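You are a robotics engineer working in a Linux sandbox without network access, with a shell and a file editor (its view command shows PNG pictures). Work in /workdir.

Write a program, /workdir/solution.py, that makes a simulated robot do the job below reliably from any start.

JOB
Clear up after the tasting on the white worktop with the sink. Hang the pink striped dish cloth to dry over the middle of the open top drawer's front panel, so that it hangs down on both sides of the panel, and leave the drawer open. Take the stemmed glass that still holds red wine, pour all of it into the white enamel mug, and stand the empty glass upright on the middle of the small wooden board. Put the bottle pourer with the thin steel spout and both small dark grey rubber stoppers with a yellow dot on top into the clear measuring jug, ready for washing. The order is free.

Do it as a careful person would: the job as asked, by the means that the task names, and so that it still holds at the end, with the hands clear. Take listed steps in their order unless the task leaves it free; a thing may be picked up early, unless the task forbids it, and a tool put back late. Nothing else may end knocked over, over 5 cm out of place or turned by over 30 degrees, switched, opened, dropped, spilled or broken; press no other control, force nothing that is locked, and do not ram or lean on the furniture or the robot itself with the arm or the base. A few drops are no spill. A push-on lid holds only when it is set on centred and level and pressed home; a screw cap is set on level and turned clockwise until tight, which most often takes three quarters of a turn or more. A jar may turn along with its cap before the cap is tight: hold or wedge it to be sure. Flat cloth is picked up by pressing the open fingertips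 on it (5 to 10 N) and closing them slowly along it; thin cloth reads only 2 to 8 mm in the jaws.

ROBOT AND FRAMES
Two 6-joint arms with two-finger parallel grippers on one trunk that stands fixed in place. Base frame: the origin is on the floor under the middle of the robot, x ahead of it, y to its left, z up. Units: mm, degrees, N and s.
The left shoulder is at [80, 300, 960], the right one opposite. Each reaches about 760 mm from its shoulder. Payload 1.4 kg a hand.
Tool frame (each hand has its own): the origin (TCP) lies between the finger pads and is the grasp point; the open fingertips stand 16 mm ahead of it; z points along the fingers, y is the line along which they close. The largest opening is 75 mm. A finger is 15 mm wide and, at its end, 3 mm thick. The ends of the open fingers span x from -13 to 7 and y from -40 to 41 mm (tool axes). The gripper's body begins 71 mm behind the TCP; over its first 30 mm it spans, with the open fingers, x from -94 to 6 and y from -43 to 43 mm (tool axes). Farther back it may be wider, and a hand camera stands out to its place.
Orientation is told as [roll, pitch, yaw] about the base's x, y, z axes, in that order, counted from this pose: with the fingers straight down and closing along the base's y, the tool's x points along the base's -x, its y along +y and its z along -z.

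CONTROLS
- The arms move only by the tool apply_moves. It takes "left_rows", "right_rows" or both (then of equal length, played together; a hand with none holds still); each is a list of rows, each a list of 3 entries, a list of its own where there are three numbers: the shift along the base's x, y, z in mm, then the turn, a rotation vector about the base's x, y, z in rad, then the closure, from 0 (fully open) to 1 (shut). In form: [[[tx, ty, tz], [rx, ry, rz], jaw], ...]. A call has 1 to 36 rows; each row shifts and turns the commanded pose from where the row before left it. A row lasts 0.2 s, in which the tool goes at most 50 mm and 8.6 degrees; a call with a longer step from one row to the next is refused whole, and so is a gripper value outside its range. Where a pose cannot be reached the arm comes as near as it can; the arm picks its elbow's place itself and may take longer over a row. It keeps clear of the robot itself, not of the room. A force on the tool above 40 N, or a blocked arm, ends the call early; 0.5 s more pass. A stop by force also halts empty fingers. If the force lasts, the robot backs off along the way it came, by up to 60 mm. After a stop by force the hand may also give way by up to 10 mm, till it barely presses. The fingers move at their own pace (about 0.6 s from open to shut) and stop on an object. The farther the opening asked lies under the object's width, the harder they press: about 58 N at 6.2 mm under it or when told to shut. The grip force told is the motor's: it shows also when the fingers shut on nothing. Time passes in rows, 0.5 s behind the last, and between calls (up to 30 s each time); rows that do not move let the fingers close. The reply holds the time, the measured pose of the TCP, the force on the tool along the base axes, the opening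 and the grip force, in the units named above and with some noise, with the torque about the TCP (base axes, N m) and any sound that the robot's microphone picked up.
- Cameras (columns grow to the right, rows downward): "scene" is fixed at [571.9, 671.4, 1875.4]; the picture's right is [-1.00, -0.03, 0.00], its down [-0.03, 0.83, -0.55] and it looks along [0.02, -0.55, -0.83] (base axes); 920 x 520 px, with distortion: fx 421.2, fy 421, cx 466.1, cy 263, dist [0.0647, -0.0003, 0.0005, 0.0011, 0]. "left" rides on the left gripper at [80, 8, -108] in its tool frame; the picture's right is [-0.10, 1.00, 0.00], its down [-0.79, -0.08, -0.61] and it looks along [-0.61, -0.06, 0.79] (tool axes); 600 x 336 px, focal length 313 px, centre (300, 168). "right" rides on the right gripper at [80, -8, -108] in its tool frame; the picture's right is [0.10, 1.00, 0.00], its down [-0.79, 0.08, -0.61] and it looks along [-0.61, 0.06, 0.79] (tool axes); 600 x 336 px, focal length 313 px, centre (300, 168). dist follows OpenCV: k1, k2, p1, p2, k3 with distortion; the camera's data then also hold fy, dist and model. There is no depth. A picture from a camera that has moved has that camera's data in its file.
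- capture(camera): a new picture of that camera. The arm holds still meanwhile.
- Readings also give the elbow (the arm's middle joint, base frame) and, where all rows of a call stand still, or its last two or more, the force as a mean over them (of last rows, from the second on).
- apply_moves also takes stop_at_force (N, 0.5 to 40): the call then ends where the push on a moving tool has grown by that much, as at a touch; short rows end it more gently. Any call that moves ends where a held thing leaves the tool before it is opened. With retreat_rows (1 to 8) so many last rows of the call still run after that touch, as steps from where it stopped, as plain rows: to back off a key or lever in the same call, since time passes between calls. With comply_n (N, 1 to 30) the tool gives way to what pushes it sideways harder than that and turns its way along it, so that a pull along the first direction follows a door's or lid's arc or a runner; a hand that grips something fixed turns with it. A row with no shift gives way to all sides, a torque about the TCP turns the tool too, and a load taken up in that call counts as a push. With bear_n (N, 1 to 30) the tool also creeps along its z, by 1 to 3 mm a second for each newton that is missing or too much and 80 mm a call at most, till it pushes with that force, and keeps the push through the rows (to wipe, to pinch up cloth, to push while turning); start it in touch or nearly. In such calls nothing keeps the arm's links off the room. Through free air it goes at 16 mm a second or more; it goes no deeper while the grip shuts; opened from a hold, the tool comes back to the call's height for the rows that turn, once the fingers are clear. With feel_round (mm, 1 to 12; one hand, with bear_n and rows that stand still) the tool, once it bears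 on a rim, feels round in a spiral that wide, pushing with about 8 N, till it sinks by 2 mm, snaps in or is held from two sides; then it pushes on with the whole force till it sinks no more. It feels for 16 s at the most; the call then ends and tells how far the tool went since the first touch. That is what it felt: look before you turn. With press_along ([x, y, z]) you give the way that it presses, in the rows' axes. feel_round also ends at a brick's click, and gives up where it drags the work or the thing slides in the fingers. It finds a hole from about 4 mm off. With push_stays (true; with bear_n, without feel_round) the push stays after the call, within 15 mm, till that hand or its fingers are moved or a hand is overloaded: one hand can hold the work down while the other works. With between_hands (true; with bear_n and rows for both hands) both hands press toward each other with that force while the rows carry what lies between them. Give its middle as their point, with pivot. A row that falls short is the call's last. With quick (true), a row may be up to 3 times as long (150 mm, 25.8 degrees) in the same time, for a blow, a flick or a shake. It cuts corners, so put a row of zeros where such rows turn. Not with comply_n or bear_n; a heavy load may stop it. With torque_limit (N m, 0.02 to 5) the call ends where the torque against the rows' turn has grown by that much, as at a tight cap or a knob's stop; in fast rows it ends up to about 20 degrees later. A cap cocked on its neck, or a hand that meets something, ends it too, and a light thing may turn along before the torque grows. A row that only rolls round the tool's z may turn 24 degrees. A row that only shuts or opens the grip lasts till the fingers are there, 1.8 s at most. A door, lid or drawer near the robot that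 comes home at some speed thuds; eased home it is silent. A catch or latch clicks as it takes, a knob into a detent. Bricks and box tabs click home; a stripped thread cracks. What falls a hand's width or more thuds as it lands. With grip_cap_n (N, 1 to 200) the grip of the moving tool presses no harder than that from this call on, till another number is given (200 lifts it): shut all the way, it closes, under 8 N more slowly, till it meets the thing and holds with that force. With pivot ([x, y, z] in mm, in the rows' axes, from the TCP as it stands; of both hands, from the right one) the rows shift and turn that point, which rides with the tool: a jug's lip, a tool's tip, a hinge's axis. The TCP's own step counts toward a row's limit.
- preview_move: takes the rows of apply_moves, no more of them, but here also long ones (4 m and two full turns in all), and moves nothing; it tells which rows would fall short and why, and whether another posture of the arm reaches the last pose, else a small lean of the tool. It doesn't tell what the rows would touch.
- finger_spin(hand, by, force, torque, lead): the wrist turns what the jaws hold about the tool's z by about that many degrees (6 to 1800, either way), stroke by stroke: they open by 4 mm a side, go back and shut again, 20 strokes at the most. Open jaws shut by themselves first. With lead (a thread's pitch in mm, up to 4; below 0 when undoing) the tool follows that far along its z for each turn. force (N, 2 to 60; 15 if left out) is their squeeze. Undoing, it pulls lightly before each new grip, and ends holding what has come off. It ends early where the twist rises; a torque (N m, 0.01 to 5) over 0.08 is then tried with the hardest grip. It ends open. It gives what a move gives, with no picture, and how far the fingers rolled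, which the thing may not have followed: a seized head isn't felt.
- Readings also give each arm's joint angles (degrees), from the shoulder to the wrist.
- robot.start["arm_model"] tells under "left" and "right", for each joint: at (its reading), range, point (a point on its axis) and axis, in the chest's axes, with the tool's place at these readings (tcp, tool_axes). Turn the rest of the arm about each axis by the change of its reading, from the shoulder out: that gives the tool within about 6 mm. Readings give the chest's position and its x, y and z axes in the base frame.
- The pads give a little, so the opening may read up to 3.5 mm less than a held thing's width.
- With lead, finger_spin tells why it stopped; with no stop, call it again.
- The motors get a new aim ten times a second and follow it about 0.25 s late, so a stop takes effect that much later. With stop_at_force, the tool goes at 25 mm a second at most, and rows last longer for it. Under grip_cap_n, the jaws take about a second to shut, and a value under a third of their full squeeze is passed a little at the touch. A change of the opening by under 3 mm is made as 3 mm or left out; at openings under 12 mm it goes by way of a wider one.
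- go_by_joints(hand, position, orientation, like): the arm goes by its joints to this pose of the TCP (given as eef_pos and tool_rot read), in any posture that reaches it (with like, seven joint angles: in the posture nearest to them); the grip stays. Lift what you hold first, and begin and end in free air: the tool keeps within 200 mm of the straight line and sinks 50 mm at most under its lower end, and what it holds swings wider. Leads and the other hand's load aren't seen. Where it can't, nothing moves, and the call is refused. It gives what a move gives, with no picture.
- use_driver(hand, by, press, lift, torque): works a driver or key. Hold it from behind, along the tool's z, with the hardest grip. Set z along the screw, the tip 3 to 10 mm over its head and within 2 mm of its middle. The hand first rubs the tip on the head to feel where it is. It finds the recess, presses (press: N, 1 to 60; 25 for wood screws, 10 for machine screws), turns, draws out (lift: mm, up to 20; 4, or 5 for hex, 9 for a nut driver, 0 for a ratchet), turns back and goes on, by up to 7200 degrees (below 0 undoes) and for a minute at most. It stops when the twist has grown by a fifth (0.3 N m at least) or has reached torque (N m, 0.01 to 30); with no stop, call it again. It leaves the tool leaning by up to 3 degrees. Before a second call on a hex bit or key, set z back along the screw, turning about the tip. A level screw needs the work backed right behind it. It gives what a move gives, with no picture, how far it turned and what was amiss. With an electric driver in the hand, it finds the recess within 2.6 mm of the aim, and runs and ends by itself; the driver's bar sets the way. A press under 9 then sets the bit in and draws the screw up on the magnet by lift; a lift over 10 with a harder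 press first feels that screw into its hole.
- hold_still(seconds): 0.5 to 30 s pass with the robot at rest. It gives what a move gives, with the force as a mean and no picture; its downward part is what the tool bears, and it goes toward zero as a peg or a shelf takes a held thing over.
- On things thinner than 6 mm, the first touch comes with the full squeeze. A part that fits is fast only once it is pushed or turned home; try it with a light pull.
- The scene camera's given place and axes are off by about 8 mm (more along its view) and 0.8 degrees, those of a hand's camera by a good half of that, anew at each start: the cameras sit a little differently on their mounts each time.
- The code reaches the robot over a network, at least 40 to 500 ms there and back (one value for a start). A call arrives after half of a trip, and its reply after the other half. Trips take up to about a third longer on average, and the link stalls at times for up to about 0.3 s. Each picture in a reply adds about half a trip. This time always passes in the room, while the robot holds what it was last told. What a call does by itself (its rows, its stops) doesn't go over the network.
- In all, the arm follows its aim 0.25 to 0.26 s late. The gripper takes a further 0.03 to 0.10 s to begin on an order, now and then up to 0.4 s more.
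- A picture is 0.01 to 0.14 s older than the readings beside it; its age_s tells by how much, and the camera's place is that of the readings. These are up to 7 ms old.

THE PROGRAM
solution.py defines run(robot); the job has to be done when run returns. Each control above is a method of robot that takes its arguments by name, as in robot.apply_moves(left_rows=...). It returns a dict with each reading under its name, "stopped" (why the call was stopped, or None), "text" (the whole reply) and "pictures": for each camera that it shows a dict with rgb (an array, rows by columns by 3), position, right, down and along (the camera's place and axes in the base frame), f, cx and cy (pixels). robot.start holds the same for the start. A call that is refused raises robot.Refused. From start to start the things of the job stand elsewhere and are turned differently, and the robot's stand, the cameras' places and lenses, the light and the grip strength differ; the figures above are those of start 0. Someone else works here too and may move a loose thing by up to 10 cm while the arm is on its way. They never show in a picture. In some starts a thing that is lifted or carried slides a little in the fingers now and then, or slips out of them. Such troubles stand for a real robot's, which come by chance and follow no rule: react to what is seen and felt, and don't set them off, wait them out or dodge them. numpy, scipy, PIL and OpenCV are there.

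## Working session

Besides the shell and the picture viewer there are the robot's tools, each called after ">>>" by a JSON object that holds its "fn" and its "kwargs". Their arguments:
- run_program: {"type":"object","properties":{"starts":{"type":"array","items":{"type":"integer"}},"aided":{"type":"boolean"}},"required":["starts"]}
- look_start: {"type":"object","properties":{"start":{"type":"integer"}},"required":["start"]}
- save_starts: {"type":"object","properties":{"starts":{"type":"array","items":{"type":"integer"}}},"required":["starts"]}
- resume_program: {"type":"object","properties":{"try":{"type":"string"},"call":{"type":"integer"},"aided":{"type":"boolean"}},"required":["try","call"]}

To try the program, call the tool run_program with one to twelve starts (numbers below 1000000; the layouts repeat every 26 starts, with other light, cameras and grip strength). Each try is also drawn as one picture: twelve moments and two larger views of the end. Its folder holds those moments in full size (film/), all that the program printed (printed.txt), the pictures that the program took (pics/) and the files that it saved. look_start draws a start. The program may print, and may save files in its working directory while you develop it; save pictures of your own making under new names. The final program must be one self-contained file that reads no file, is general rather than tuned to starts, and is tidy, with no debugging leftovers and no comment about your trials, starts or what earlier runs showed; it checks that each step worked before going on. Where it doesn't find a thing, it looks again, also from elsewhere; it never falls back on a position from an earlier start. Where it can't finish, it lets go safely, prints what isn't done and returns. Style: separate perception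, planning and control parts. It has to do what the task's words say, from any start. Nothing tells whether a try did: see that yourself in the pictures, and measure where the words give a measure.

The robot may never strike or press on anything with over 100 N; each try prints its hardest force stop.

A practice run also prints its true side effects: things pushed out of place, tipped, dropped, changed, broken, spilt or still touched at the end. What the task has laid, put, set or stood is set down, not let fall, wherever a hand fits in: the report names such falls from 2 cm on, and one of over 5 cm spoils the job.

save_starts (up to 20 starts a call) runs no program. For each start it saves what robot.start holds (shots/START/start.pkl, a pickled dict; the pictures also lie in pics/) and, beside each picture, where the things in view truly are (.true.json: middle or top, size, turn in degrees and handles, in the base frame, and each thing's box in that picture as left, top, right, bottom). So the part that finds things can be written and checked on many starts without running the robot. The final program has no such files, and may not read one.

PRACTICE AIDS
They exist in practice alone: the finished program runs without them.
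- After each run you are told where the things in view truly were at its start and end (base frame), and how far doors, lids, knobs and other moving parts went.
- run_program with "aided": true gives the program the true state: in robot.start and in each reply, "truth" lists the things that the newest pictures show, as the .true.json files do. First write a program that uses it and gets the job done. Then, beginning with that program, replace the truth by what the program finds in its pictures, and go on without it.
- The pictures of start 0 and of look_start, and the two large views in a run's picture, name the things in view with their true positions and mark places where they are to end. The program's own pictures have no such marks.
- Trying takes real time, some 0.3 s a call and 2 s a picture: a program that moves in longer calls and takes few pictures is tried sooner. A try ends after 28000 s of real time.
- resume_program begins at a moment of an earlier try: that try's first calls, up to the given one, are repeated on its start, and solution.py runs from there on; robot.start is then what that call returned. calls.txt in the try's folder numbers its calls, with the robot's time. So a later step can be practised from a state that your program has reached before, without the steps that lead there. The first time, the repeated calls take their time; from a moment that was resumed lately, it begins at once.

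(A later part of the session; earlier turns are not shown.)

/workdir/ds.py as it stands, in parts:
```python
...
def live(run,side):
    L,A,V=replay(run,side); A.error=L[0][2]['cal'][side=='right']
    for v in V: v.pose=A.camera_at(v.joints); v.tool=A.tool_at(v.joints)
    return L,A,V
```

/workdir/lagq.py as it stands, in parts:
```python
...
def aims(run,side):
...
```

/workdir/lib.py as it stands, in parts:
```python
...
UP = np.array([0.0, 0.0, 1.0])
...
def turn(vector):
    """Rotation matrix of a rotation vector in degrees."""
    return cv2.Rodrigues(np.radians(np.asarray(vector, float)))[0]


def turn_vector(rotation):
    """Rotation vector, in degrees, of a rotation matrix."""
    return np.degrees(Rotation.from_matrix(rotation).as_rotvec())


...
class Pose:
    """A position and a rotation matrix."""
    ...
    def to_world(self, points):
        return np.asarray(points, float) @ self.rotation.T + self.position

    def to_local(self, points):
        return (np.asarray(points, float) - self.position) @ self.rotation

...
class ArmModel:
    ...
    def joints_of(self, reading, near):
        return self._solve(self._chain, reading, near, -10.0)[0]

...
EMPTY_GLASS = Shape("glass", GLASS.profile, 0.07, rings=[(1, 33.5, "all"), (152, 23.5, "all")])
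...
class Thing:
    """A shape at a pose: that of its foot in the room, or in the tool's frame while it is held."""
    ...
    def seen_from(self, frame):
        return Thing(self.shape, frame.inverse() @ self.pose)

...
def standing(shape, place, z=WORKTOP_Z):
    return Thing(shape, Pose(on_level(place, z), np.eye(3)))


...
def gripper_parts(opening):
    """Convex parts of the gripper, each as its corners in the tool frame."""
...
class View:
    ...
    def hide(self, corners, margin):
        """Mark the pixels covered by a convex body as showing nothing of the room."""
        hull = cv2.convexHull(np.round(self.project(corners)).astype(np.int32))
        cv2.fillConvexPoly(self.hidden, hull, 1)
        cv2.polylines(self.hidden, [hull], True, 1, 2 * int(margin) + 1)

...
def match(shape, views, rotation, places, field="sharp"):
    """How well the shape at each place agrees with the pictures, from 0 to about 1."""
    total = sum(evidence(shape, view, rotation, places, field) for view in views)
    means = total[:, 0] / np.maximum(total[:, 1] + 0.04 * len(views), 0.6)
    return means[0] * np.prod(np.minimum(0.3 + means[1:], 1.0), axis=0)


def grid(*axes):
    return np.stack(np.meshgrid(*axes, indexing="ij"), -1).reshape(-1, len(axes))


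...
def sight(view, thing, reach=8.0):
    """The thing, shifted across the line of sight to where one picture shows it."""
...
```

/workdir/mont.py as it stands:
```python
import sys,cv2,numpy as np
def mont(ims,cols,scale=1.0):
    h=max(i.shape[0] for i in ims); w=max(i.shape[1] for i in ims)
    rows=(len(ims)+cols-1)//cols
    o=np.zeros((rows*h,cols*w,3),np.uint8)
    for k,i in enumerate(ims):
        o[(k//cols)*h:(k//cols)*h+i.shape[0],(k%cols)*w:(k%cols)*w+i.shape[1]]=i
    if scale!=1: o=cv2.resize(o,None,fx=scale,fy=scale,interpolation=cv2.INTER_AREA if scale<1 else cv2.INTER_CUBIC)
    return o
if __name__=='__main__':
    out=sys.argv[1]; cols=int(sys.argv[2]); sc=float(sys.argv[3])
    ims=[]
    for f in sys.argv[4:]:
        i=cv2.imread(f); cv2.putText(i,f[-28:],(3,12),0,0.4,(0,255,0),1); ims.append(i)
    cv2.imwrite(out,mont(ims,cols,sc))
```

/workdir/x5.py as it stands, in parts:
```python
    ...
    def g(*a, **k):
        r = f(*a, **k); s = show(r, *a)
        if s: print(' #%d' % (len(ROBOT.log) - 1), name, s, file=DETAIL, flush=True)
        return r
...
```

```bash
cd /workdir && cat > e20.py <<'E'
from lagq import *
L,A,O=aims('runs/013_start205','left'); o=[o for o in O if o['i']==57][0]
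print('58 rows',np.array([r[0]+list(np.degrees(r[1])) for r in L[58][1]['left_rows']]))
aim=o['aim']
for row in L[58][1]['left_rows']: aim=Pose(aim.position+row[0],turn(np.degrees(row[1]))@aim.rotation)
print('at stop',aim.position-o['rd'].position,np.linalg.norm(aim.position-o['rd'].position),np.linalg.norm(turn_vector(aim.rotation@o['rd'].rotation.T)),A.joints_of(aim,o['q'])-o['q'])
R=[]
for run in sorted(glob.glob('runs/01[123]_*')+glob.glob('runs/00[3-9]_*')):
    for side in('left','right'):
        try: L,A,O=aims(run,side)
        except Exception as e: continue
        for o in O:
            R.append((np.linalg.norm(o['aim'].position-o['rd'].position),np.linalg.norm(turn_vector(o['aim'].rotation@o['rd'].rotation.T)),run[5:],side,o['i'],len(o['path']),(o['qa']-o['q']).round(1)))
for r in sorted(R,key=lambda r:-r[0])[:14]: print('%.1f %.1f'%r[:2],*r[2:])
print()
for r in sorted(R,key=lambda r:-r[1])[:5]: print('%.1f %.1f'%r[:2],*r[2:])
E
python3 e20.py; grep -l blocked runs/*/printed.txt
```

```text
58 rows [[-0.6 -0.9  2.9 -0.1 -0.3 -0.2]
 [-0.8 -1.1  3.5 -0.1 -0.4 -0.2]
 [-0.6 -0.9  2.9 -0.1 -0.3 -0.2]
 [-0.5 -0.7  2.3 -0.  -0.2 -0.1]
 [ 0.   0.   0.   0.   0.   0. ]]
at stop [-5.9 -1.6 46.5] 46.85301435502531 6.105004648808307 [ 0.1 -2.3 -0.7 -3.1 -0.4 -0.4]
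59.6 7.9 011_start201 left 80 5 [ 0.3 -2.1 -2.2 -3.6  0.2  0.5]
48.4 8.5 012_start219 right 38 11 [-0.2  2.7  1.7  4.1 -0.4  0.2]
48.2 8.4 012_start219 right 39 14 [-0.1  2.8  1.6  4.1 -0.6  0.2]
47.2 6.7 011_start201 left 81 2 [ 0.2 -2.  -0.6 -4.1  0.2  0.6]
44.9 5.9 012_start202 left 62 2 [ 0.2 -2.2 -0.6 -3.1  0.3  0.7]
44.9 5.8 012_start202 left 63 2 [-0.  -2.3 -0.4 -3.2 -0.2  0.5]
44.5 5.5 012_start202 left 93 2 [ 0.4 -2.1 -1.  -2.4  0.4 -0.1]
44.3 5.6 011_start200 left 82 26 [ 0.3 -2.1 -0.8 -2.6  0.2 -0.1]
44.0 7.6 012_start203 right 39 14 [-0.1  2.7  1.3  3.6 -0.6  0.1]
43.8 7.7 012_start203 right 38 11 [-0.2  2.8  1.2  3.7 -0.3  0.1]
43.4 5.9 011_start201 left 63 2 [ 0.3 -1.8 -0.9 -3.2  0.5  0.4]
43.0 7.2 012_start204 right 39 14 [-0.1  2.3  1.9  3.  -0.4 -0.1]
42.8 5.9 011_start201 left 72 2 [ 0.1 -2.  -0.3 -3.6  0.1  0.7]
42.8 7.4 011_start201 right 40 14 [-0.   2.7  1.4  3.3 -0.4  0. ]

48.4 8.5 012_start219 right 38 11 [-0.2  2.7  1.7  4.1 -0.4  0.2]
48.2 8.4 012_start219 right 39 14 [-0.1  2.8  1.6  4.1 -0.6  0.2]
59.6 7.9 011_start201 left 80 5 [ 0.3 -2.1 -2.2 -3.6  0.2  0.5]
43.8 7.7 012_start203 right 38 11 [-0.2  2.8  1.2  3.7 -0.3  0.1]
44.0 7.6 012_start203 right 39 14 [-0.1  2.7  1.3  3.6 -0.6  0.1]
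runs/013_start205/printed.txt
```

```bash
cd /workdir && cat > e21.py <<'E'
from ds import *
def scan(view,held,tool):
    xs=np.arange(-8.,25.); out=[]
    slides=grid(xs,[-1.,0,1.],[-2.,0,2.])
    for tilt in range(-16,17,2):
        t=Pose(np.zeros(3),turn([0,tilt,0]))@held.pose; p=tool@t
        out.append(match(EMPTY_GLASS,[view],p.rotation,p.position+slides@tool.rotation.T).reshape(len(xs),-1).max(1))
    return np.array(out),xs
for run in sorted(glob.glob('runs/01[23]_*')):
    L,A,V=live(run,'left'); s=run[5:]; H=None
    for v in V:
        if 56<v.width<68:
            t=[t for t in v.truth if 'glass' in t['name']][0]
            if H is None:
                c=np.array(t['centre']); c0=v.tool.to_local(c)
                H=sight(v,Thing(EMPTY_GLASS,Pose(c-76*UP,np.eye(3)))).seen_from(v.tool)
            S,xs=scan(v,H,v.tool); i,j=np.unravel_index(S.argmax(),S.shape)
            s+=' | true %+.0f best %.2f dx%+.0f t%+d ratio %.2f'%((v.tool.to_local(t['centre'])-c0)[0],S.max(),xs[j],2*i-16,S.max()/S[7:10,6:11].max())
    print(s)
    if run.endswith('013_start206'): print((S[::2,::2]*100).round().astype(int))
E
python3 e21.py
```

```text
012_start202 | true +0 best 0.22 dx+1 t+2 ratio 1.00 | true +2 best 0.19 dx-1 t+4 ratio 1.03 | true +1 best 0.24 dx+1 t-2 ratio 1.00
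012_start203 | true +0 best 0.18 dx+0 t+2 ratio 1.00 | true +3 best 0.18 dx-1 t+0 ratio 1.00 | true +3 best 0.18 dx+0 t-2 ratio 1.00
012_start204 | true +0 best 0.22 dx+0 t+0 ratio 1.00 | true +3 best 0.20 dx+0 t+0 ratio 1.00 | true +3 best 0.19 dx+2 t-2 ratio 1.00
012_start205 | true +0 best 0.19 dx+0 t-2 ratio 1.00 | true +3 best 0.19 dx+0 t-2 ratio 1.00 | true +8 best 0.14 dx-8 t+8 ratio 1.18
012_start214 | true +0 best 0.21 dx-1 t-2 ratio 1.00 | true +2 best 0.20 dx-1 t-4 ratio 1.02 | true +2 best 0.19 dx+0 t-2 ratio 1.00
012_start219 | true +0 best 0.22 dx+1 t+0 ratio 1.00 | true +2 best 0.21 dx+0 t+0 ratio 1.00 | true +6 best 0.15 dx+4 t-4 ratio 1.17
013_start202 | true +0 best 0.19 dx-7 t+2 ratio 1.03 | true -1 best 0.19 dx-3 t+2 ratio 1.01 | true -1 best 0.22 dx-2 t-2 ratio 1.00 | true +1 best 0.20 dx-1 t-4 ratio 1.01
013_start205 | true +0 best 0.19 dx-1 t-2 ratio 1.00 | true -2 best 0.18 dx-3 t+0 ratio 1.06 | true -1 best 0.14 dx-2 t-2 ratio 1.00 | true +0 best 0.19 dx-2 t-2 ratio 1.00
013_start206 | true +0 best 0.18 dx-3 t+4 ratio 1.04 | true +0 best 0.17 dx-2 t+2 ratio 1.00 | true +2 best 0.18 dx+0 t+0 ratio 1.00
[[ 0  2  5  3  7  7  4  6  3  4  4  4  2  3  2  2  3]
 [ 3  2  6  6  9  8  7  8  7  5  6  3  6  6  4  4  4]
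 [ 5  3  7  9 11 10 10  9  8  7  4  3  4  5  7  2  6]
 [ 4  8 13 15 14 13 11 11  8  5  5  4  4  5  5  2  5]
 [14 13 13 14 18 13  8  8  4  5  4  3  4  4  6  4  6]
 [14 14 15 12 13  9  6  7  5  7  5  5  4  5  5  3  4]
 [13 11 10  8 13  7  7  6  5  5  5  6  4  7  7  9  5]
 [ 6  8  7  6 11  8  6  8  6  4  6  5  4  9  8  6  4]
 [ 7  5  5  7  6  7  8  7  3  3  7  7  5  4  5  2  2]]
013_start207 | true +0 best 0.21 dx-1 t+0 ratio 1.00 | true -1 best 0.18 dx+0 t+2 ratio 1.00 | true -0 best 0.20 dx-1 t-2 ratio 1.00
```

```bash
cd /workdir && cat > e22.py <<'E'
from ds import *
for run in sorted(glob.glob('runs/01[23]_*')):
    L,A,V=live(run,'left'); _,B,W=live(run,'right')
    held=[v for v in V if 56<v.width<68]; after=[v for v in V if v.call>held[-1].call][0]
    tr=np.array([t for t in after.truth if 'glass' in t['name']][0]['centre']); g=standing(EMPTY_GLASS,tr,920); s=run[5:]
    ws=[w for w in W if w.call==after.call+1]
    for w in ws:
        for part in gripper_parts(75): w.hide(after.tool.to_world(part),3)
    nxt=[v for v in V if v.call>after.call][:7]
    for name,vs in (('left',[after]),('both',[after]+ws),('right',ws)):
        if not vs: continue
        P=g.foot+grid(np.arange(-45,46,1.5),np.arange(-45,46,1.5),[0.]); sc=match(EMPTY_GLASS,vs,np.eye(3),P); b=P[sc.argmax()]
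        s+=' | %s %s %.2f far %.2f'%(name,(b-g.foot)[:2],sc.max(),sc[np.linalg.norm(P-b,axis=1)>15].max())
    print(s)
E
python3 e22.py
```

```text
012_start202 | left [ 6. -3.] 0.21 far 0.13 | both [ 3.  -1.5] 0.18 far 0.10 | right [ 1.5 -1.5] 0.18 far 0.12
012_start203 | left [ 6.  -1.5] 0.21 far 0.10 | both [3. 0.] 0.15 far 0.08 | right [3. 0.] 0.11 far 0.09
012_start204 | left [10.5  0. ] 0.24 far 0.10 | both [1.5 3. ] 0.15 far 0.07 | right [3.  4.5] 0.11 far 0.09
012_start205 | left [1.5 1.5] 0.20 far 0.12 | both [0.  1.5] 0.13 far 0.06 | right [-45.  45.] 0.12 far 0.09
012_start214 | left [0. 3.] 0.24 far 0.16 | both [1.5 3. ] 0.17 far 0.07 | right [3. 3.] 0.15 far 0.06
012_start219 | left [4.5 0. ] 0.23 far 0.17 | both [3. 0.] 0.15 far 0.11 | right [ 1.5 -1.5] 0.13 far 0.12
013_start202 | left [ 6. -3.] 0.22 far 0.14 | both [ 6. -3.] 0.22 far 0.14
013_start205 | left [10.5 -6. ] 0.23 far 0.10 | both [10.5 -6. ] 0.23 far 0.10
013_start206 | left [1.5 3. ] 0.24 far 0.15 | both [1.5 3. ] 0.24 far 0.15
013_start207 | left [1.5 3. ] 0.23 far 0.14 | both [1.5 3. ] 0.23 far 0.14
```

```bash
cd /workdir && ls -la . src runs 2>/dev/null | head -120 && wc -l src/*.py && cat build.sh ed.py
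```

```text
.:
total 360
drwxr-xr-x  9 agent agent  4096 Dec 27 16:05 .
drwxr-xr-x 22 root  root   4096 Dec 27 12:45 ..
drwxr-xr-x  2 agent agent  4096 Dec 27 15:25 __pycache__
-rwxr-xr-x  1 agent agent   145 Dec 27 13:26 build.sh
-rw-r--r--  1 agent agent   619 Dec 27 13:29 calls.py
-rw-r--r--  1 agent agent  2207 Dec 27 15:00 ds.py
-rw-r--r--  1 agent agent   526 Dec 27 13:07 e1.py
-rw-r--r--  1 agent agent  2128 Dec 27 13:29 e10.py
-rw-r--r--  1 agent agent  1069 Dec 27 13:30 e11.py
-rw-r--r--  1 agent agent   668 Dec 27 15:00 e12.py
-rw-r--r--  1 agent agent   510 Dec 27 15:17 e13.py
-rw-r--r--  1 agent agent  1817 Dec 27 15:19 e14.py
-rw-r--r--  1 agent agent   500 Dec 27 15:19 e15.py
-rw-r--r--  1 agent agent  1761 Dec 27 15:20 e16.py
-rw-r--r--  1 agent agent   483 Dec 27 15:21 e17.py
-rw-r--r--  1 agent agent  1720 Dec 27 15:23 e18.py
-rw-r--r--  1 agent agent   797 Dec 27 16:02 e19.py
-rw-r--r--  1 agent agent  2723 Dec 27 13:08 e2.py
-rw-r--r--  1 agent agent  1050 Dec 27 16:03 e20.py
-rw-r--r--  1 agent agent  1059 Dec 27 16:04 e21.py
-rw-r--r--  1 agent agent   862 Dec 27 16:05 e22.py
-rw-r--r--  1 agent agent  1252 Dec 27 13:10 e3.py
-rw-r--r--  1 agent agent   752 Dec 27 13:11 e4.py
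-rw-r--r--  1 agent agent  2141 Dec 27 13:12 e5.py
-rw-r--r--  1 agent agent   710 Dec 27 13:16 e6.py
-rw-r--r--  1 agent agent  1302 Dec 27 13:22 e7.py
-rw-r--r--  1 agent agent  1280 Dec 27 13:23 e8.py
-rw-r--r--  1 agent agent  1378 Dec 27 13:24 e9.py
-rw-r--r--  1 agent agent   266 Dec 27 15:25 ed.py
-rw-r--r--  1 agent agent  2930 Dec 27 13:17 gt.py
-rw-r--r--  1 agent agent  2771 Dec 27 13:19 gt2.py
-rw-r--r--  1 agent agent  1247 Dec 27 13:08 head.py
-rw-r--r--  1 agent agent  2444 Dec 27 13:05 kin.py
-rw-r--r--  1 agent agent  1267 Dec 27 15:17 lagq.py
-rw-r--r--  1 agent agent 76052 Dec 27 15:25 lib.py
-rw-r--r--  1 agent agent   698 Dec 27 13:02 mont.py
drwxr-xr-x  2 agent agent  4096 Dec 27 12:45 pics
drwxr-xr-x 38 agent agent  4096 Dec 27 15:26 runs
drwxr-xr-x 28 agent agent  4096 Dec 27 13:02 shots
-rw-r--r--  1 agent agent 79401 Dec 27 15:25 solution.py
drwxr-xr-x  2 agent agent  4096 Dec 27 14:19 src
drwxr-xr-x  3 agent agent  4096 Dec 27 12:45 start0
-rw-r--r--  1 agent agent  2042 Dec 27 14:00 t1.py
-rw-r--r--  1 agent agent   278 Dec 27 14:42 t2.py
-rw-r--r--  1 agent agent  1202 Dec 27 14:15 t3.py
-rw-r--r--  1 agent agent   583 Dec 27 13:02 tab.py
drwxr-xr-x  2 agent agent  4096 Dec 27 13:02 v
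-rw-r--r--  1 agent agent   552 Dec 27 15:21 wid.py
-rw-r--r--  1 agent agent  3672 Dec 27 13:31 x1.py
-rw-r--r--  1 agent agent  1369 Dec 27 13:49 x2.py
-rw-r--r--  1 agent agent   579 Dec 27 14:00 x3.py
-rw-r--r--  1 agent agent  1231 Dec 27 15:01 x4.py
-rw-r--r--  1 agent agent  1505 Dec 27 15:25 x5.py

runs:
total 152
drwxr-xr-x 38 agent agent 4096 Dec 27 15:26 .
drwxr-xr-x  9 agent agent 4096 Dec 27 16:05 ..
drwxr-xr-x  4 agent agent 4096 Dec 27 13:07 003_start0
drwxr-xr-x  4 agent agent 4096 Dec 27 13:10 004_start9
drwxr-xr-x  4 agent agent 4096 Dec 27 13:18 005_start2
drwxr-xr-x  4 agent agent 4096 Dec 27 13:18 005_start3
drwxr-xr-x  4 agent agent 4096 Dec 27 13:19 005_start5
drwxr-xr-x  4 agent agent 4096 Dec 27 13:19 005_start9
drwxr-xr-x  4 agent agent 4096 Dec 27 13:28 006_start9
drwxr-xr-x  4 agent agent 4096 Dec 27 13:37 007_start9
drwxr-xr-x  4 agent agent 4096 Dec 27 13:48 008_start9
drwxr-xr-x  4 agent agent 4096 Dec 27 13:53 009_start1
drwxr-xr-x  4 agent agent 4096 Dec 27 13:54 009_start2
drwxr-xr-x  4 agent agent 4096 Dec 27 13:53 009_start3
drwxr-xr-x  4 agent agent 4096 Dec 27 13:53 009_start4
drwxr-xr-x  4 agent agent 4096 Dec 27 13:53 009_start7
drwxr-xr-x  4 agent agent 4096 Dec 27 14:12 010_start110
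drwxr-xr-x  4 agent agent 4096 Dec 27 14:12 010_start112
drwxr-xr-x  4 agent agent 4096 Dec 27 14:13 010_start115
drwxr-xr-x  4 agent agent 4096 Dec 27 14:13 010_start116
drwxr-xr-x  4 agent agent 4096 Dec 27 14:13 010_start119
drwxr-xr-x  4 agent agent 4096 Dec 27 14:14 010_start124
drwxr-xr-x  4 agent agent 4096 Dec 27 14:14 010_start125
drwxr-xr-x  4 agent agent 4096 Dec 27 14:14 010_start127
drwxr-xr-x  4 agent agent 4096 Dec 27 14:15 010_start131
drwxr-xr-x  4 agent agent 4096 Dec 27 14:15 010_start148
drwxr-xr-x  4 agent agent 4096 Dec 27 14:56 011_start200
drwxr-xr-x  4 agent agent 4096 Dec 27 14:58 011_start201
drwxr-xr-x  4 agent agent 4096 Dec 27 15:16 012_start202
drwxr-xr-x  4 agent agent 4096 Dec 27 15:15 012_start203
drwxr-xr-x  4 agent agent 4096 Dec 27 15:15 012_start204
drwxr-xr-x  4 agent agent 4096 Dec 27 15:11 012_start205
drwxr-xr-x  4 agent agent 4096 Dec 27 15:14 012_start214
drwxr-xr-x  4 agent agent 4096 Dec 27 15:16 012_start219
drwxr-xr-x  4 agent agent 4096 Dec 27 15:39 013_start202
drwxr-xr-x  4 agent agent 4096 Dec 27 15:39 013_start205
drwxr-xr-x  4 agent agent 4096 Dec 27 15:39 013_start206
drwxr-xr-x  4 agent agent 4096 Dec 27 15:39 013_start207

src:
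total 100
drwxr-xr-x 2 agent agent  4096 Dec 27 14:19 .
drwxr-xr-x 9 agent agent  4096 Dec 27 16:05 ..
-rw-r--r-- 1 agent agent  8135 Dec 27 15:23 a_model.py
-rw-r--r-- 1 agent agent  8300 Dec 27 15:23 a_things.py
-rw-r--r-- 1 agent agent 10084 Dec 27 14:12 b_view.py
-rw-r--r-- 1 agent agent 13480 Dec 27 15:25 c_find.py
-rw-r--r-- 1 agent agent 13768 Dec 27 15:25 d_plan.py
-rw-r--r-- 1 agent agent  1844 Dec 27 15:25 dev_log.py
-rw-r--r-- 1 agent agent  7288 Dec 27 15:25 e_ctrl.py
-rw-r--r-- 1 agent agent 14997 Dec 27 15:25 f_job.py
  199 src/a_model.py
  177 src/a_things.py
  206 src/b_view.py
  271 src/c_find.py
  268 src/d_plan.py
   34 src/dev_log.py
  157 src/e_ctrl.py
  321 src/f_job.py
 1633 total
#!/bin/bash
# build.sh [dev files...]
cd /workdir; cat src/[a-f]_*.py > lib.py; cat lib.py "$@" > solution.py; python3 -m py_compile solution.py
def sub(p, pairs):
    s=open(p).read()
    for a,b in pairs:
        assert a in s,(p,a[:60]); s=s.replace(a,b)
    open(p,'w').write(s)
def between(p,a,b,new):
    s=open(p).read(); i=s.index(a); j=s.index(b,i) if b else len(s); open(p,'w').write(s[:i]+new+s[j:])
```

```bash
cd /workdir && cat src/a_model.py src/a_things.py src/b_view.py
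```

```text
"""Clear up after a wine tasting: hang the cloth, empty the glass, collect the small parts.

Parts: geometry and arm model, perception, planning, control, and the job itself.
Lengths are in mm and angles in degrees unless a name or a comment says otherwise.
"""
from functools import cached_property
from itertools import product

import cv2
import numpy as np
from scipy.optimize import least_squares
from scipy.spatial import ConvexHull
from scipy.spatial.transform import Rotation

# ======================================================================================
# Geometry and arm model
# ======================================================================================

WORKTOP_Z = 910.0
UP = np.array([0.0, 0.0, 1.0])
FINGERS_DOWN = np.diag([-1.0, 1.0, -1.0])
FULL_OPENING = 75.0
FINGERTIPS = np.array([[5.8, -39.4, 16.0], [5.8, 39.4, 16.0]])
CAMERA_PLACE = {"left": np.array([80.0, 8.0, -108.0]), "right": np.array([80.0, -8.0, -108.0])}


class StepFailed(Exception):
    """A step of the job could not be done."""


def unit(vector):
    vector = np.asarray(vector, float)
    return vector / np.linalg.norm(vector, axis=-1, keepdims=True)


def turn(vector):
    """Rotation matrix of a rotation vector in degrees."""
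    return cv2.Rodrigues(np.radians(np.asarray(vector, float)))[0]


def turn_vector(rotation):
    """Rotation vector, in degrees, of a rotation matrix."""
    return np.degrees(Rotation.from_matrix(rotation).as_rotvec())


def tool_rotation(yaw, pitch, roll=0.0):
    """Tool axes with the fingers raised by pitch from straight down, toward the heading yaw."""
    return turn([0, 0, yaw]) @ turn([0, -pitch, 0]) @ FINGERS_DOWN @ turn([0, 0, roll])


def heading(yaw):
    return np.array([np.cos(np.radians(yaw)), np.sin(np.radians(yaw)), 0.0])


def bearing(vector):
    return float(np.degrees(np.arctan2(vector[1], vector[0])))


def on_level(point, z):
    return np.array([point[0], point[1], z], float)


def ground_distance(a, b):
    return float(np.hypot(a[0] - b[0], a[1] - b[1]))


class Pose:
    """A position and a rotation matrix."""

    def __init__(self, position, rotation):
        self.position = np.array(position, float)
        self.rotation = np.array(rotation, float)

    def __matmul__(self, other):
        return Pose(self.to_world(other.position), self.rotation @ other.rotation)

    def inverse(self):
        return Pose(-self.position @ self.rotation, self.rotation.T)

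    def to_world(self, points):
        return np.asarray(points, float) @ self.rotation.T + self.position

    def to_local(self, points):
        return (np.asarray(points, float) - self.position) @ self.rotation

    def shifted(self, shift):
        return Pose(self.position + shift, self.rotation)

    def step_to(self, other):
        """Shift and rotation vector that lead to the other pose."""
        return other.position - self.position, turn_vector(other.rotation @ self.rotation.T)

    def toward(self, other, share):
        shift, swing = self.step_to(other)
        return Pose(self.position + share * shift, turn(share * swing) @ self.rotation)


def read_pose(reply, side):
    rotation = Rotation.from_euler("xyz", reply[side + "_tool_rot"], degrees=True).as_matrix()
    return Pose(reply[side + "_eef_pos"], rotation @ FINGERS_DOWN)


def picture_pose(picture):
    axes = np.array([picture["right"], picture["down"], picture["along"]], float).T
    return Pose(picture["position"], Rotation.from_matrix(axes).as_matrix())


class ArmModel:
    """Kinematics of one arm, and the errors that lie between its readings and the truth."""

    JOINTS, ELBOW = [0, 1, 3, 4, 5, 6], 2
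    OFFSET, SAG, SHIFT = slice(0, 6), slice(6, 9), slice(9, 12)
    MOUNT_SHIFT, MOUNT_TURN = slice(12, 15), slice(15, 18)
    USUAL_ERROR = np.r_[0, -0.6, 0, 0, 0, 0, 0.5, 0.3, 0.6, np.zeros(9)]
    ERROR_SPREAD = np.r_[0.5, 0.6, 0.6, 4, 3, 4, 0.2, 0.3, 0.6, 30, 20, 15, 3, 3, 5, 0.3, 0.3, 0.3]

    def __init__(self, start, side):
        data = start["arm_model"][side]
        chest = Pose(start["chest position"], np.array(start["chest axes"]).T)
        self.side = side
        self.home = np.array(data["at"], float)[self.JOINTS]
        self.limits = np.array(data["range"], float)[self.JOINTS]
        self.pivots = chest.to_world(np.array(data["point"])[self.JOINTS])
        self.axes = unit(np.array(data["axis"])[self.JOINTS] @ chest.rotation.T)
        self.home_pose = read_pose(start, side)
        camera = picture_pose(start["pictures"][side])
        self.mount = Pose(CAMERA_PLACE[side], self.home_pose.rotation.T @ camera.rotation)
        self.reading_bias = camera.position - self.home_pose.to_world(self.mount.position)
        self.error = self.USUAL_ERROR.copy()

    def _chain(self, joints):
        rotation, shift = np.eye(3), np.zeros(3)
        pivots, axes = np.empty((6, 3)), np.empty((6, 3))
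        for i in range(6):
            pivots[i], axes[i] = rotation @ self.pivots[i] + shift, rotation @ self.axes[i]
            rotation = rotation @ turn(self.axes[i] * (joints[i] - self.home[i]))
            shift = pivots[i] - rotation @ self.pivots[i]
        return Pose(shift, rotation) @ self.home_pose, pivots, axes

    def _true_chain(self, joints, error):
        pose, pivots, axes = self._chain(joints)
        lever = pose.to_world([-44.0, 0.0, -130.0]) - pivots[1:4]
        load = (axes[1:4, 1] * lever[:, 0] - axes[1:4, 0] * lever[:, 1]) / 300.0
        bent = joints + error[self.OFFSET]
        bent[1:4] += error[self.SAG] * load
        pose, pivots, axes = self._chain(bent)
        return pose.shifted(error[self.SHIFT]), pivots + error[self.SHIFT], axes

    def _solve(self, chain, goal, joints, margin):
        low, high = self.limits[:, 0] + margin, self.limits[:, 1] - margin
        joints = np.clip(joints, low, high)
        for _ in range(25):
            pose, pivots, axes = chain(joints)
            shift, swing = pose.step_to(goal)
            miss = np.r_[shift, 200.0 * np.radians(swing)]
            if np.linalg.norm(miss) < 0.1:
                return joints, True
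            jacobian = np.vstack([np.cross(axes, pose.position - pivots).T, 200.0 * axes.T])
            damped = jacobian @ jacobian.T + 9.0 * np.eye(6)
            step = np.degrees(jacobian.T @ np.linalg.solve(damped, miss))
            joints = np.clip(joints + step * min(1.0, 25.0 / np.abs(step).max()), low, high)
        return joints, False

    def reading_at(self, joints):
        """The tool pose that the robot reads at these joint angles."""
        return self._chain(joints)[0]

    def joints_of(self, reading, near):
        return self._solve(self._chain, reading, near, -10.0)[0]

    def joints_of_picture(self, picture, near):
        camera = picture_pose(picture).shifted(-self.reading_bias)
        return self.joints_of(camera @ self.mount.inverse(), near)

    def tool_at(self, joints, error=None):
        """Where the tool truly is at these joint angles."""
        return self._true_chain(joints, self.error if error is None else error)[0]

    def true_mount(self, error=None):
        error = self.error if error is None else error
        return self.mount @ Pose(error[self.MOUNT_SHIFT], turn(error[self.MOUNT_TURN]))

    def camera_at(self, joints, error=None):
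        return self.tool_at(joints, error) @ self.true_mount(error)

    def joints_for(self, goal, near=None, margin=1.0):
        """Joint angles that truly bring the tool to the goal, or None if it is out of reach."""
        joints, found = self._solve(lambda q: self._true_chain(q, self.error), goal,
                                    self.home if near is None else near, margin)
        return joints if found else None

    def torques(self, joints, weight):
        """Joint torques (N m) of a weight (N) at the tool."""
        pose, pivots, axes = self._chain(joints)
        return np.cross(axes, pose.position - pivots) @ (-weight * UP) / 1000.0

    def bearing_of(self, point):
        """Heading from the arm's base to a point."""
        return bearing(np.asarray(point)[:2] - self.pivots[0, :2] - self.error[self.SHIFT][:2])


# ======================================================================================
# What the things look like
# ======================================================================================

class Shape:
    """A round thing, given by its profile of (height, radius) from the foot up.

    rings are circular edges as (height, radius, arc), where arc is the part that shows: "near",
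    "far" or "all". marks are (colour, height, radius) of patches of colour round the axis.
    least_match is the match with the pictures from which it counts as seen.
    bulges are further profiles that a hand has to keep clear of.
    """

    MARGIN = 60
    ARCS = {"near": np.linspace(-70, 70, 9), "far": np.linspace(110, 250, 9), "all": np.arange(7.5, 360, 15)}

    def __init__(self, name, profile, least_match, rings=(), marks=(), hollow=False, bulges=(), flanks=None):
        self.name, self.least_match, self.marks = name, least_match, marks
        self.profile = np.array(profile, float)
        self.height, self.radius = self.profile.max(0)
        self.extent = np.hypot(self.height / 2, self.radius)
        self.rings = np.array([(z, r, np.radians(a)) for z, r, arc in rings for a in self.ARCS[arc]])
        self.flanks = self._flanks(*(flanks or (0.0, self.height)))
        self._distance = self._distance_table(hollow, bulges)

    def _flanks(self, lowest, highest):
        """(height, radius, slope) at even steps along the steep parts of the profile."""
        flanks = []
        for (z0, r0), (z1, r1) in zip(self.profile, self.profile[1:]):
            if z1 - z0 > 0.6 * abs(r1 - r0):
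                count = int((z1 - z0) / (highest - lowest) * 20) + 1
                flanks += [(z0 + share * (z1 - z0), r0 + share * (r1 - r0), (r1 - r0) / (z1 - z0))
                           for share in (np.arange(count) + 0.5) / count]
        return np.array([flank for flank in flanks if lowest <= flank[0] <= highest])

    def _distance_table(self, hollow, bulges):
        free = np.ones((int(self.height) + 2 * self.MARGIN, int(self.radius) + 2 * self.MARGIN), np.uint8)
        wall = [(0, 0), *self.profile] + ([] if hollow else [(self.height, 0)])
        lines = [np.round(np.array(line)[:, ::-1] + [0, self.MARGIN]).astype(np.int32)
                 for line in (wall, *bulges)]
        cv2.polylines(free, lines, False, 0)
        if not hollow:
            cv2.fillPoly(free, lines[:1], 0)
        return cv2.distanceTransform(free, cv2.DIST_L2, cv2.DIST_MASK_PRECISE)

    def distance(self, points):
        """Distance of points, given in the thing's frame, from its surface."""
        rows, columns = self._distance.shape
        row = np.clip(points[..., 2] + self.MARGIN + 0.5, 0, rows - 1).astype(int)
        column = np.minimum(np.hypot(points[..., 0], points[..., 1]) + 0.5, columns - 1).astype(int)
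        return self._distance[row, column]

    def surface(self):
        """Points on its surface, in its own frame."""
        return np.array([radius * heading(yaw) + height * UP
                         for height, radius in self.profile for yaw in range(0, 360, 15)])

    def outline(self, eyes):
        """For each eye, in the thing's frame: points on the edges it sees, and their directions."""
        away, facing = np.hypot(eyes[:, :1], eyes[:, 1:2]), np.arctan2(eyes[:, 1:2], eyes[:, :1])
        z, radius, slope = np.tile(self.flanks, (2, 1)).T
        graze = np.arccos(np.clip((radius + slope * (eyes[:, 2:] - z)) / away, -1.0, 1.0))
        angle = facing + graze * np.repeat([-1.0, 1.0], len(self.flanks))
        cos, sin, one = np.cos(angle), np.sin(angle), np.ones_like(angle)
        points = [np.stack([radius * cos, radius * sin, z * one], -1)]
        directions = [np.stack([slope * cos, slope * sin, one], -1)]
        z, radius, angle = self.rings.T
        cos, sin = np.cos(facing + angle), np.sin(facing + angle)
        points.append(np.stack([radius * cos, radius * sin, z + 0 * cos], -1))
        directions.append(np.stack([-sin, cos, 0 * cos], -1))
        return np.hstack(points), np.hstack(directions)

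    def patches(self):
        """Colours with the points, in its own frame, that show them."""
        return [(colour, np.array([z * UP + radius * heading(yaw) for yaw in range(0, 360, 60)]))
                for colour, z, radius in self.marks]


class Board(Shape):
    """The small wooden board: a flat box, which a hand treats as a disc."""

    HALF = np.array([80.0, 50.0])

    def __init__(self):
        super().__init__("board", [(0, 90), (10, 90)], 0.2)

    def outline(self, eyes):
        points, directions = [], []
        for axis, side in product((0, 1), (-1, 1)):
            along, out = np.eye(3)[1 - axis], side * np.eye(3)[axis]
            edge = self.HALF[axis] * out + np.outer(np.linspace(-0.9, 0.9, 9) * self.HALF[1 - axis], along)
            far_side = eyes @ out < self.HALF[axis]
            points.append(edge + (far_side * self.height)[:, None, None] * UP)
            directions.append(np.broadcast_to(along, points[-1].shape))
        return np.hstack(points), np.hstack(directions)

    def patches(self):
        return [("wood", np.array([(x, y, self.height) for x in (-70, -25, 25, 70) for y in (-40, 0, 40)]))]


class Fixture:
    """Furniture, given by straight edges as (first end, last end, number of points on it)."""

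    def __init__(self, name, edges):
        self.name, self.least_match, self.height = name, 0.15, 0.0
        self.points = np.vstack([np.linspace(a, b, count) for a, b, count in edges])
        self.directions = np.vstack([[unit(np.subtract(b, a))] * count for a, b, count in edges])

    def outline(self, eyes):
        return (np.broadcast_to(part, (len(eyes), *part.shape)) for part in (self.points, self.directions))

    def patches(self):
        return []


GLASS = Shape(
    "glass", [(0, 33.5), (2, 33.5), (8, 4.5), (57, 4.5), (68, 22), (83, 28.5), (100, 32), (125, 30), (152, 23.5)], 0.07,
    rings=[(1, 33.5, "all"), (152, 23.5, "all")], marks=[("wine", 76, 14)])
EMPTY_GLASS = Shape("glass", GLASS.profile, 0.07, rings=[(1, 33.5, "all"), (152, 23.5, "all")])
MUG = Shape(
    "mug", [(0, 41), (5, 42), (80, 43)], 0.07,
    rings=[(1, 41, "near"), (79, 42, "all")], marks=[("white", 40, 25), ("line", 79, 42)])
STOPPER = Shape(
    "stopper", [(0, 10.5), (18, 10.5), (18, 17), (29, 17), (34, 5)], 0.15,
    rings=[(0, 10.5, "near"), (29, 17, "far")], marks=[("dark", 18, 8), ("yellow", 33, 1.5)])
POURER = Shape(
    "pourer", [(2, 10), (25, 10), (25, 16), (30, 16), (33, 5), (73, 3)], 0.15,
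    rings=[(2, 10, "near"), (25, 16, "near"), (30, 16, "far")], marks=[("light", 31, 9), ("black", 8, 5)],
    bulges=[[(33, 5), (73, 11)]], flanks=(0, 42))
JUG = Shape(
    "jug", [(1, 49), (146, 60)], 0.12, rings=[(1, 49, "all"), (146, 60, "all")], hollow=True,
    bulges=[[(120, 57), (146, 72), (146, 57)]])
BOARD = Board()

CLOTH_LENGTH = 300.0
PANEL_TOP_Z, PANEL_WIDTH, PANEL_THICKNESS, PANEL_HEIGHT = 878.0, 594.0, 19.0, 135.0
PANEL = Fixture("drawer", [
    ((-9.5, -280, 0), (-9.5, 280, 0), 14), ((9.5, -280, 0), (9.5, 280, 0), 14),
    ((-9.5, -280, -PANEL_HEIGHT), (-9.5, 280, -PANEL_HEIGHT), 10),
    ((-9.5, -297, -10), (-9.5, -297, -125), 10), ((-9.5, 297, -10), (-9.5, 297, -125), 10),
    ((-43, -95, -67), (-43, 95, -67), 6), ((-43, -95, -79), (-43, 95, -79), 6)])
WORKTOP_EDGE = Fixture("worktop", [((0, -500, z), (0, 600, z), 45) for z in (0, -30)])


class Thing:
    """A shape at a pose: that of its foot in the room, or in the tool's frame while it is held."""

    def __init__(self, shape, pose, match=1.0):
        self.shape, self.pose, self.match = shape, pose, match

    @property
    def foot(self):
        return self.pose.position

    @property
    def top(self):
        return self.pose.to_world(self.shape.height * UP)

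    @property
    def middle(self):
        return self.pose.to_world(self.shape.height / 2 * UP)

    @property
    def is_seen(self):
        return self.match >= self.shape.least_match

    def seen_from(self, frame):
        return Thing(self.shape, frame.inverse() @ self.pose)

    def carried_by(self, frame):
        return Thing(self.shape, frame @ self.pose)


def standing(shape, place, z=WORKTOP_Z):
    return Thing(shape, Pose(on_level(place, z), np.eye(3)))


# ======================================================================================
# Perception: pictures and calibration
# ======================================================================================

def finger_corners(opening, side):
    """Corners of the wedge of one finger (side is -1 or 1) in the tool frame."""
    inner = opening / 2.0
    corners = [(x, inner + y, z) for x, y, z in (
        (6, 0, 16), (6, 3, 16), (-10, 0, 16), (-10, 3, 16), (-24, 0, -14), (-24, 6, -14),
        (6, 0, -58), (6, 25, -58), (-52, 0, -42), (-52, 16, -42))]
    return np.array(corners, float) * [1, side, 1]


def box_corners(xs, ys, zs):
    return np.array([(x, y, z) for x in xs for y in ys for z in zs], float)


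def gripper_parts(opening):
    """Convex parts of the gripper, each as its corners in the tool frame."""
    parts = [box_corners((-94, 6), (-43, 43), (-86, -66))]
    for side in (-1, 1):
        inner = side * opening / 2.0
        parts.append(finger_corners(opening, side))
        parts.append(np.vstack([box_corners((-94, 6), (inner, inner + side * 25), (-68, -56)),
                                box_corners((-52,), (inner, inner + side * 16), (-42,))]))
    return parts


class View:
    """A picture together with the best estimate of its camera's pose."""

    def __init__(self, picture, pose=None):
        self.rgb = np.ascontiguousarray(picture["rgb"])
        self.pose = picture_pose(picture) if pose is None else pose
        self.focal = float(picture["f"])
        self.matrix = np.array([[self.focal, 0.0, picture["cx"] - 0.5],
                                [0.0, picture.get("fy", self.focal), picture["cy"] - 0.5],
                                [0.0, 0.0, 1.0]])
        self.distortion = np.array(picture.get("dist", np.zeros(5)), float)
        self.hidden = np.zeros(self.rgb.shape[:2], np.uint8)
        self.joints = None
        self._segments = None

    @cached_property
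    def colours(self):
        return {name: mask.astype(np.float32) for name, mask in colour_masks(self.rgb).items()}

    @cached_property
    def edges(self):
        return edge_fields(self.rgb)

    def project(self, points, pose=None):
        """Pixels of points; those behind the camera land far outside the picture."""
        local = (pose or self.pose).to_local(points)
        depth = np.maximum(local[..., 2], 1.0)
        x, y = np.clip(local[..., 0] / depth, -3, 3), np.clip(local[..., 1] / depth, -3, 3)
        if not self.distortion.any():
            return np.stack([x, y], -1) * self.matrix.diagonal()[:2] + self.matrix[:2, 2]
        k1, k2, p1, p2, k3 = self.distortion
        r2 = x * x + y * y
        bounded = np.minimum(r2, 2.0)
        radial = 1 + bounded * (k1 + bounded * (k2 + bounded * k3))
        bent = np.stack([x * radial + 2 * p1 * x * y + p2 * (r2 + 2 * x * x),
                         y * radial + p1 * (r2 + 2 * y * y) + 2 * p2 * x * y], -1)
        return bent * self.matrix.diagonal()[:2] + self.matrix[:2, 2]

    def local_rays(self, pixels):
        pixels = np.asarray(pixels, float).reshape(-1, 1, 2)
        flat = cv2.undistortPoints(pixels, self.matrix, self.distortion)[:, 0]
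        return unit(np.c_[flat, np.ones(len(flat))])

    def rays(self, pixels):
        return self.local_rays(pixels) @ self.pose.rotation.T

    def on_plane(self, pixels, z):
        """Where the pixels' rays meet the level plane at height z."""
        rays = self.rays(pixels)
        fall = np.minimum(rays[:, 2:], -1e-3)
        return self.pose.position + rays * (z - self.pose.position[2]) / fall

    def hide(self, corners, margin):
        """Mark the pixels covered by a convex body as showing nothing of the room."""
        hull = cv2.convexHull(np.round(self.project(corners)).astype(np.int32))
        cv2.fillConvexPoly(self.hidden, hull, 1)
        cv2.polylines(self.hidden, [hull], True, 1, 2 * int(margin) + 1)

    def shows(self, pixels, border=2):
        """Whether pixels lie in the picture and are not hidden by the robot."""
        height, width = self.hidden.shape
        x, y = pixels[..., 0], pixels[..., 1]
        inside = (x >= border) & (x <= width - 1 - border) & (y >= border) & (y <= height - 1 - border)
        rows, columns = np.clip(y + 0.5, 0, height - 1), np.clip(x + 0.5, 0, width - 1)
        return inside & (self.hidden[rows.astype(int), columns.astype(int)] == 0)

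    def segments(self):
        """Straight edges: normals of their planes of sight, middle rays and lengths in pixels."""
        if self._segments is None:
            grey = cv2.cvtColor(self.rgb, cv2.COLOR_RGB2GRAY)
            found = cv2.createLineSegmentDetector().detect(grey)[0]
            ends = np.zeros((0, 2, 2)) if found is None else found.reshape(-1, 2, 2).astype(float)
            lengths = np.linalg.norm(ends[:, 0] - ends[:, 1], axis=1)
            keep = (lengths > 16) & self.shows(ends.mean(1), 3)
            if not keep.any():
                return np.zeros((0, 3)), np.zeros((0, 3)), np.zeros(0)
            first, last = self.local_rays(ends[keep, 0]), self.local_rays(ends[keep, 1])
            self._segments = unit(np.cross(first, last)), unit(first + last), lengths[keep]
        return self._segments


def edge_misalignment(view, rotation):
    """For each straight edge, its angle from the nearest axis of the room."""
    normals, middles, _ = view.segments()
    across = np.sqrt(np.maximum(1 - (middles @ rotation.T) ** 2, 0.02))
    angles = np.degrees(normals @ rotation.T / across)
    return angles[np.arange(len(angles)), np.abs(angles).argmin(1)]


def edge_residuals(view, rotation, tolerance):
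    """Misalignments in units of their spread, bounded so that stray edges do not pull."""
    lengths = view.segments()[2]
    scaled = edge_misalignment(view, rotation) / np.hypot(tolerance, 20.0 / lengths)
    return np.sqrt(np.minimum(lengths, 150.0) / 60.0) * scaled / np.sqrt(1 + scaled ** 2 / 2)


def level_scene_camera(view):
    """The scene camera's pose, turned so that the room's straight edges follow the axes."""
    pose, swing = view.pose, np.zeros(3)
    for tolerance in (2.0, 1.0, 0.4):
        swing = least_squares(
            lambda w: np.r_[edge_residuals(view, turn(w) @ pose.rotation, tolerance), w / 0.8],
            swing, diff_step=1e-3, x_scale=1.0).x
    return Pose(pose.position, turn(swing) @ pose.rotation)


def find_fingertips(views, arm):
    """Pixels of the two open fingertips: what stays dark in all of a hand's pictures."""
    brightest = np.max([view.rgb.max(2) for view in views], axis=0)
    zoom, reach = 4, 28
    tips = []
    for x, y in np.round(views[0].project(FINGERTIPS, arm.mount)).astype(int):
        patch = brightest[y - reach:y + reach + 8, x - reach:x + reach]
        patch = cv2.resize(patch, None, fx=zoom, fy=zoom, interpolation=cv2.INTER_CUBIC)
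        level = 0.55 * np.percentile(patch, 5) + 0.45 * np.percentile(patch, 70)
        dark = cv2.morphologyEx((patch < level).astype(np.uint8), cv2.MORPH_OPEN, np.ones((5, 5)))
        labels = cv2.connectedComponents(dark)[1]
        finger = np.bincount(labels[-1], minlength=2)[1:].argmax() + 1
        rows, columns = np.nonzero(labels == finger)
        if len(rows) == 0 or rows.min() == 0:
            return None
        tip = np.array([columns[rows < rows.min() + 10].mean() + 0.5, rows.min()]) / zoom - 0.5
        tips.append(tip + [x - reach, y - reach])
    return np.array(tips)


def search_wrist_offsets(arm, views):
    """Coarse search for the wrist's joint offsets that square the pictures with the room."""
    steps = np.arange(-9.0, 9.1, 1.5)
    grid = np.stack(np.meshgrid(steps, steps, steps), -1).reshape(-1, 3)
    cost = ((grid / 5.0) ** 2).sum(1)
    for view in views:
        rotation = arm.camera_at(view.joints, arm.USUAL_ERROR).rotation
        probes = [arm.camera_at(view.joints, arm.USUAL_ERROR + np.eye(18)[k]) for k in (3, 4, 5)]
        axes = np.array([turn_vector(probe.rotation @ rotation.T) for probe in probes])
        cost += [np.sum(edge_residuals(view, turn(offsets @ axes) @ rotation, 1.2) ** 2)
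                 for offsets in grid]
    return grid[cost.argmin()]


def fit_arm(arm, views, fingertips, tolerance, sightings=(), slack=1.0):
    """Fit the arm's errors to the room's edges, the fingertips and sightings of things.

    A sighting is (view, thing, point, pixel); a thing may lie about slack from its given place.
    """
    things = list(dict.fromkeys(sighting[1] for sighting in sightings))

    def residuals(values):
        error, moves = values[:18], dict(zip(things, values[18:].reshape(-1, 2)))
        poses = {view: arm.camera_at(view.joints, error) for view in views}
        parts = [(error - arm.USUAL_ERROR) / arm.ERROR_SPREAD, values[18:] / slack,
                 (arm.tool_at(arm.home, error).position - arm.home_pose.position) / 6.0]
        parts += [edge_residuals(view, pose.rotation, tolerance) for view, pose in poses.items()]
        if fingertips is not None:
            parts.append((views[0].project(FINGERTIPS, arm.true_mount(error)) - fingertips).ravel() / 0.7)
        for view, thing, point, pixel in sightings:
            miss = view.project(point + [*moves[thing], 0.0], poses[view]) - pixel
            parts.append(miss / (1 + miss @ miss / 4) ** 0.35)
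        return np.concatenate(parts)

    scale = np.r_[arm.ERROR_SPREAD, np.full(2 * len(things), slack)]
    start = np.r_[arm.error, np.zeros(2 * len(things))]
    arm.error = least_squares(residuals, start, x_scale=scale, ftol=1e-4, max_nfev=20).x[:18]
    for view in views:
        view.pose = arm.camera_at(view.joints)


def calibrate_arm(arm, views):
    """Find the arm's errors from its pictures of the room; returns the fingertips' pixels."""
    fingertips = find_fingertips(views, arm)
    arm.error = arm.USUAL_ERROR.copy()
    arm.error[3:6] = search_wrist_offsets(arm, views)
    arm.error[arm.SHIFT] = arm.home_pose.position - arm.tool_at(arm.home).position
    for tolerance in (1.0, 0.4):
        fit_arm(arm, views, fingertips, tolerance)
    return fingertips
```

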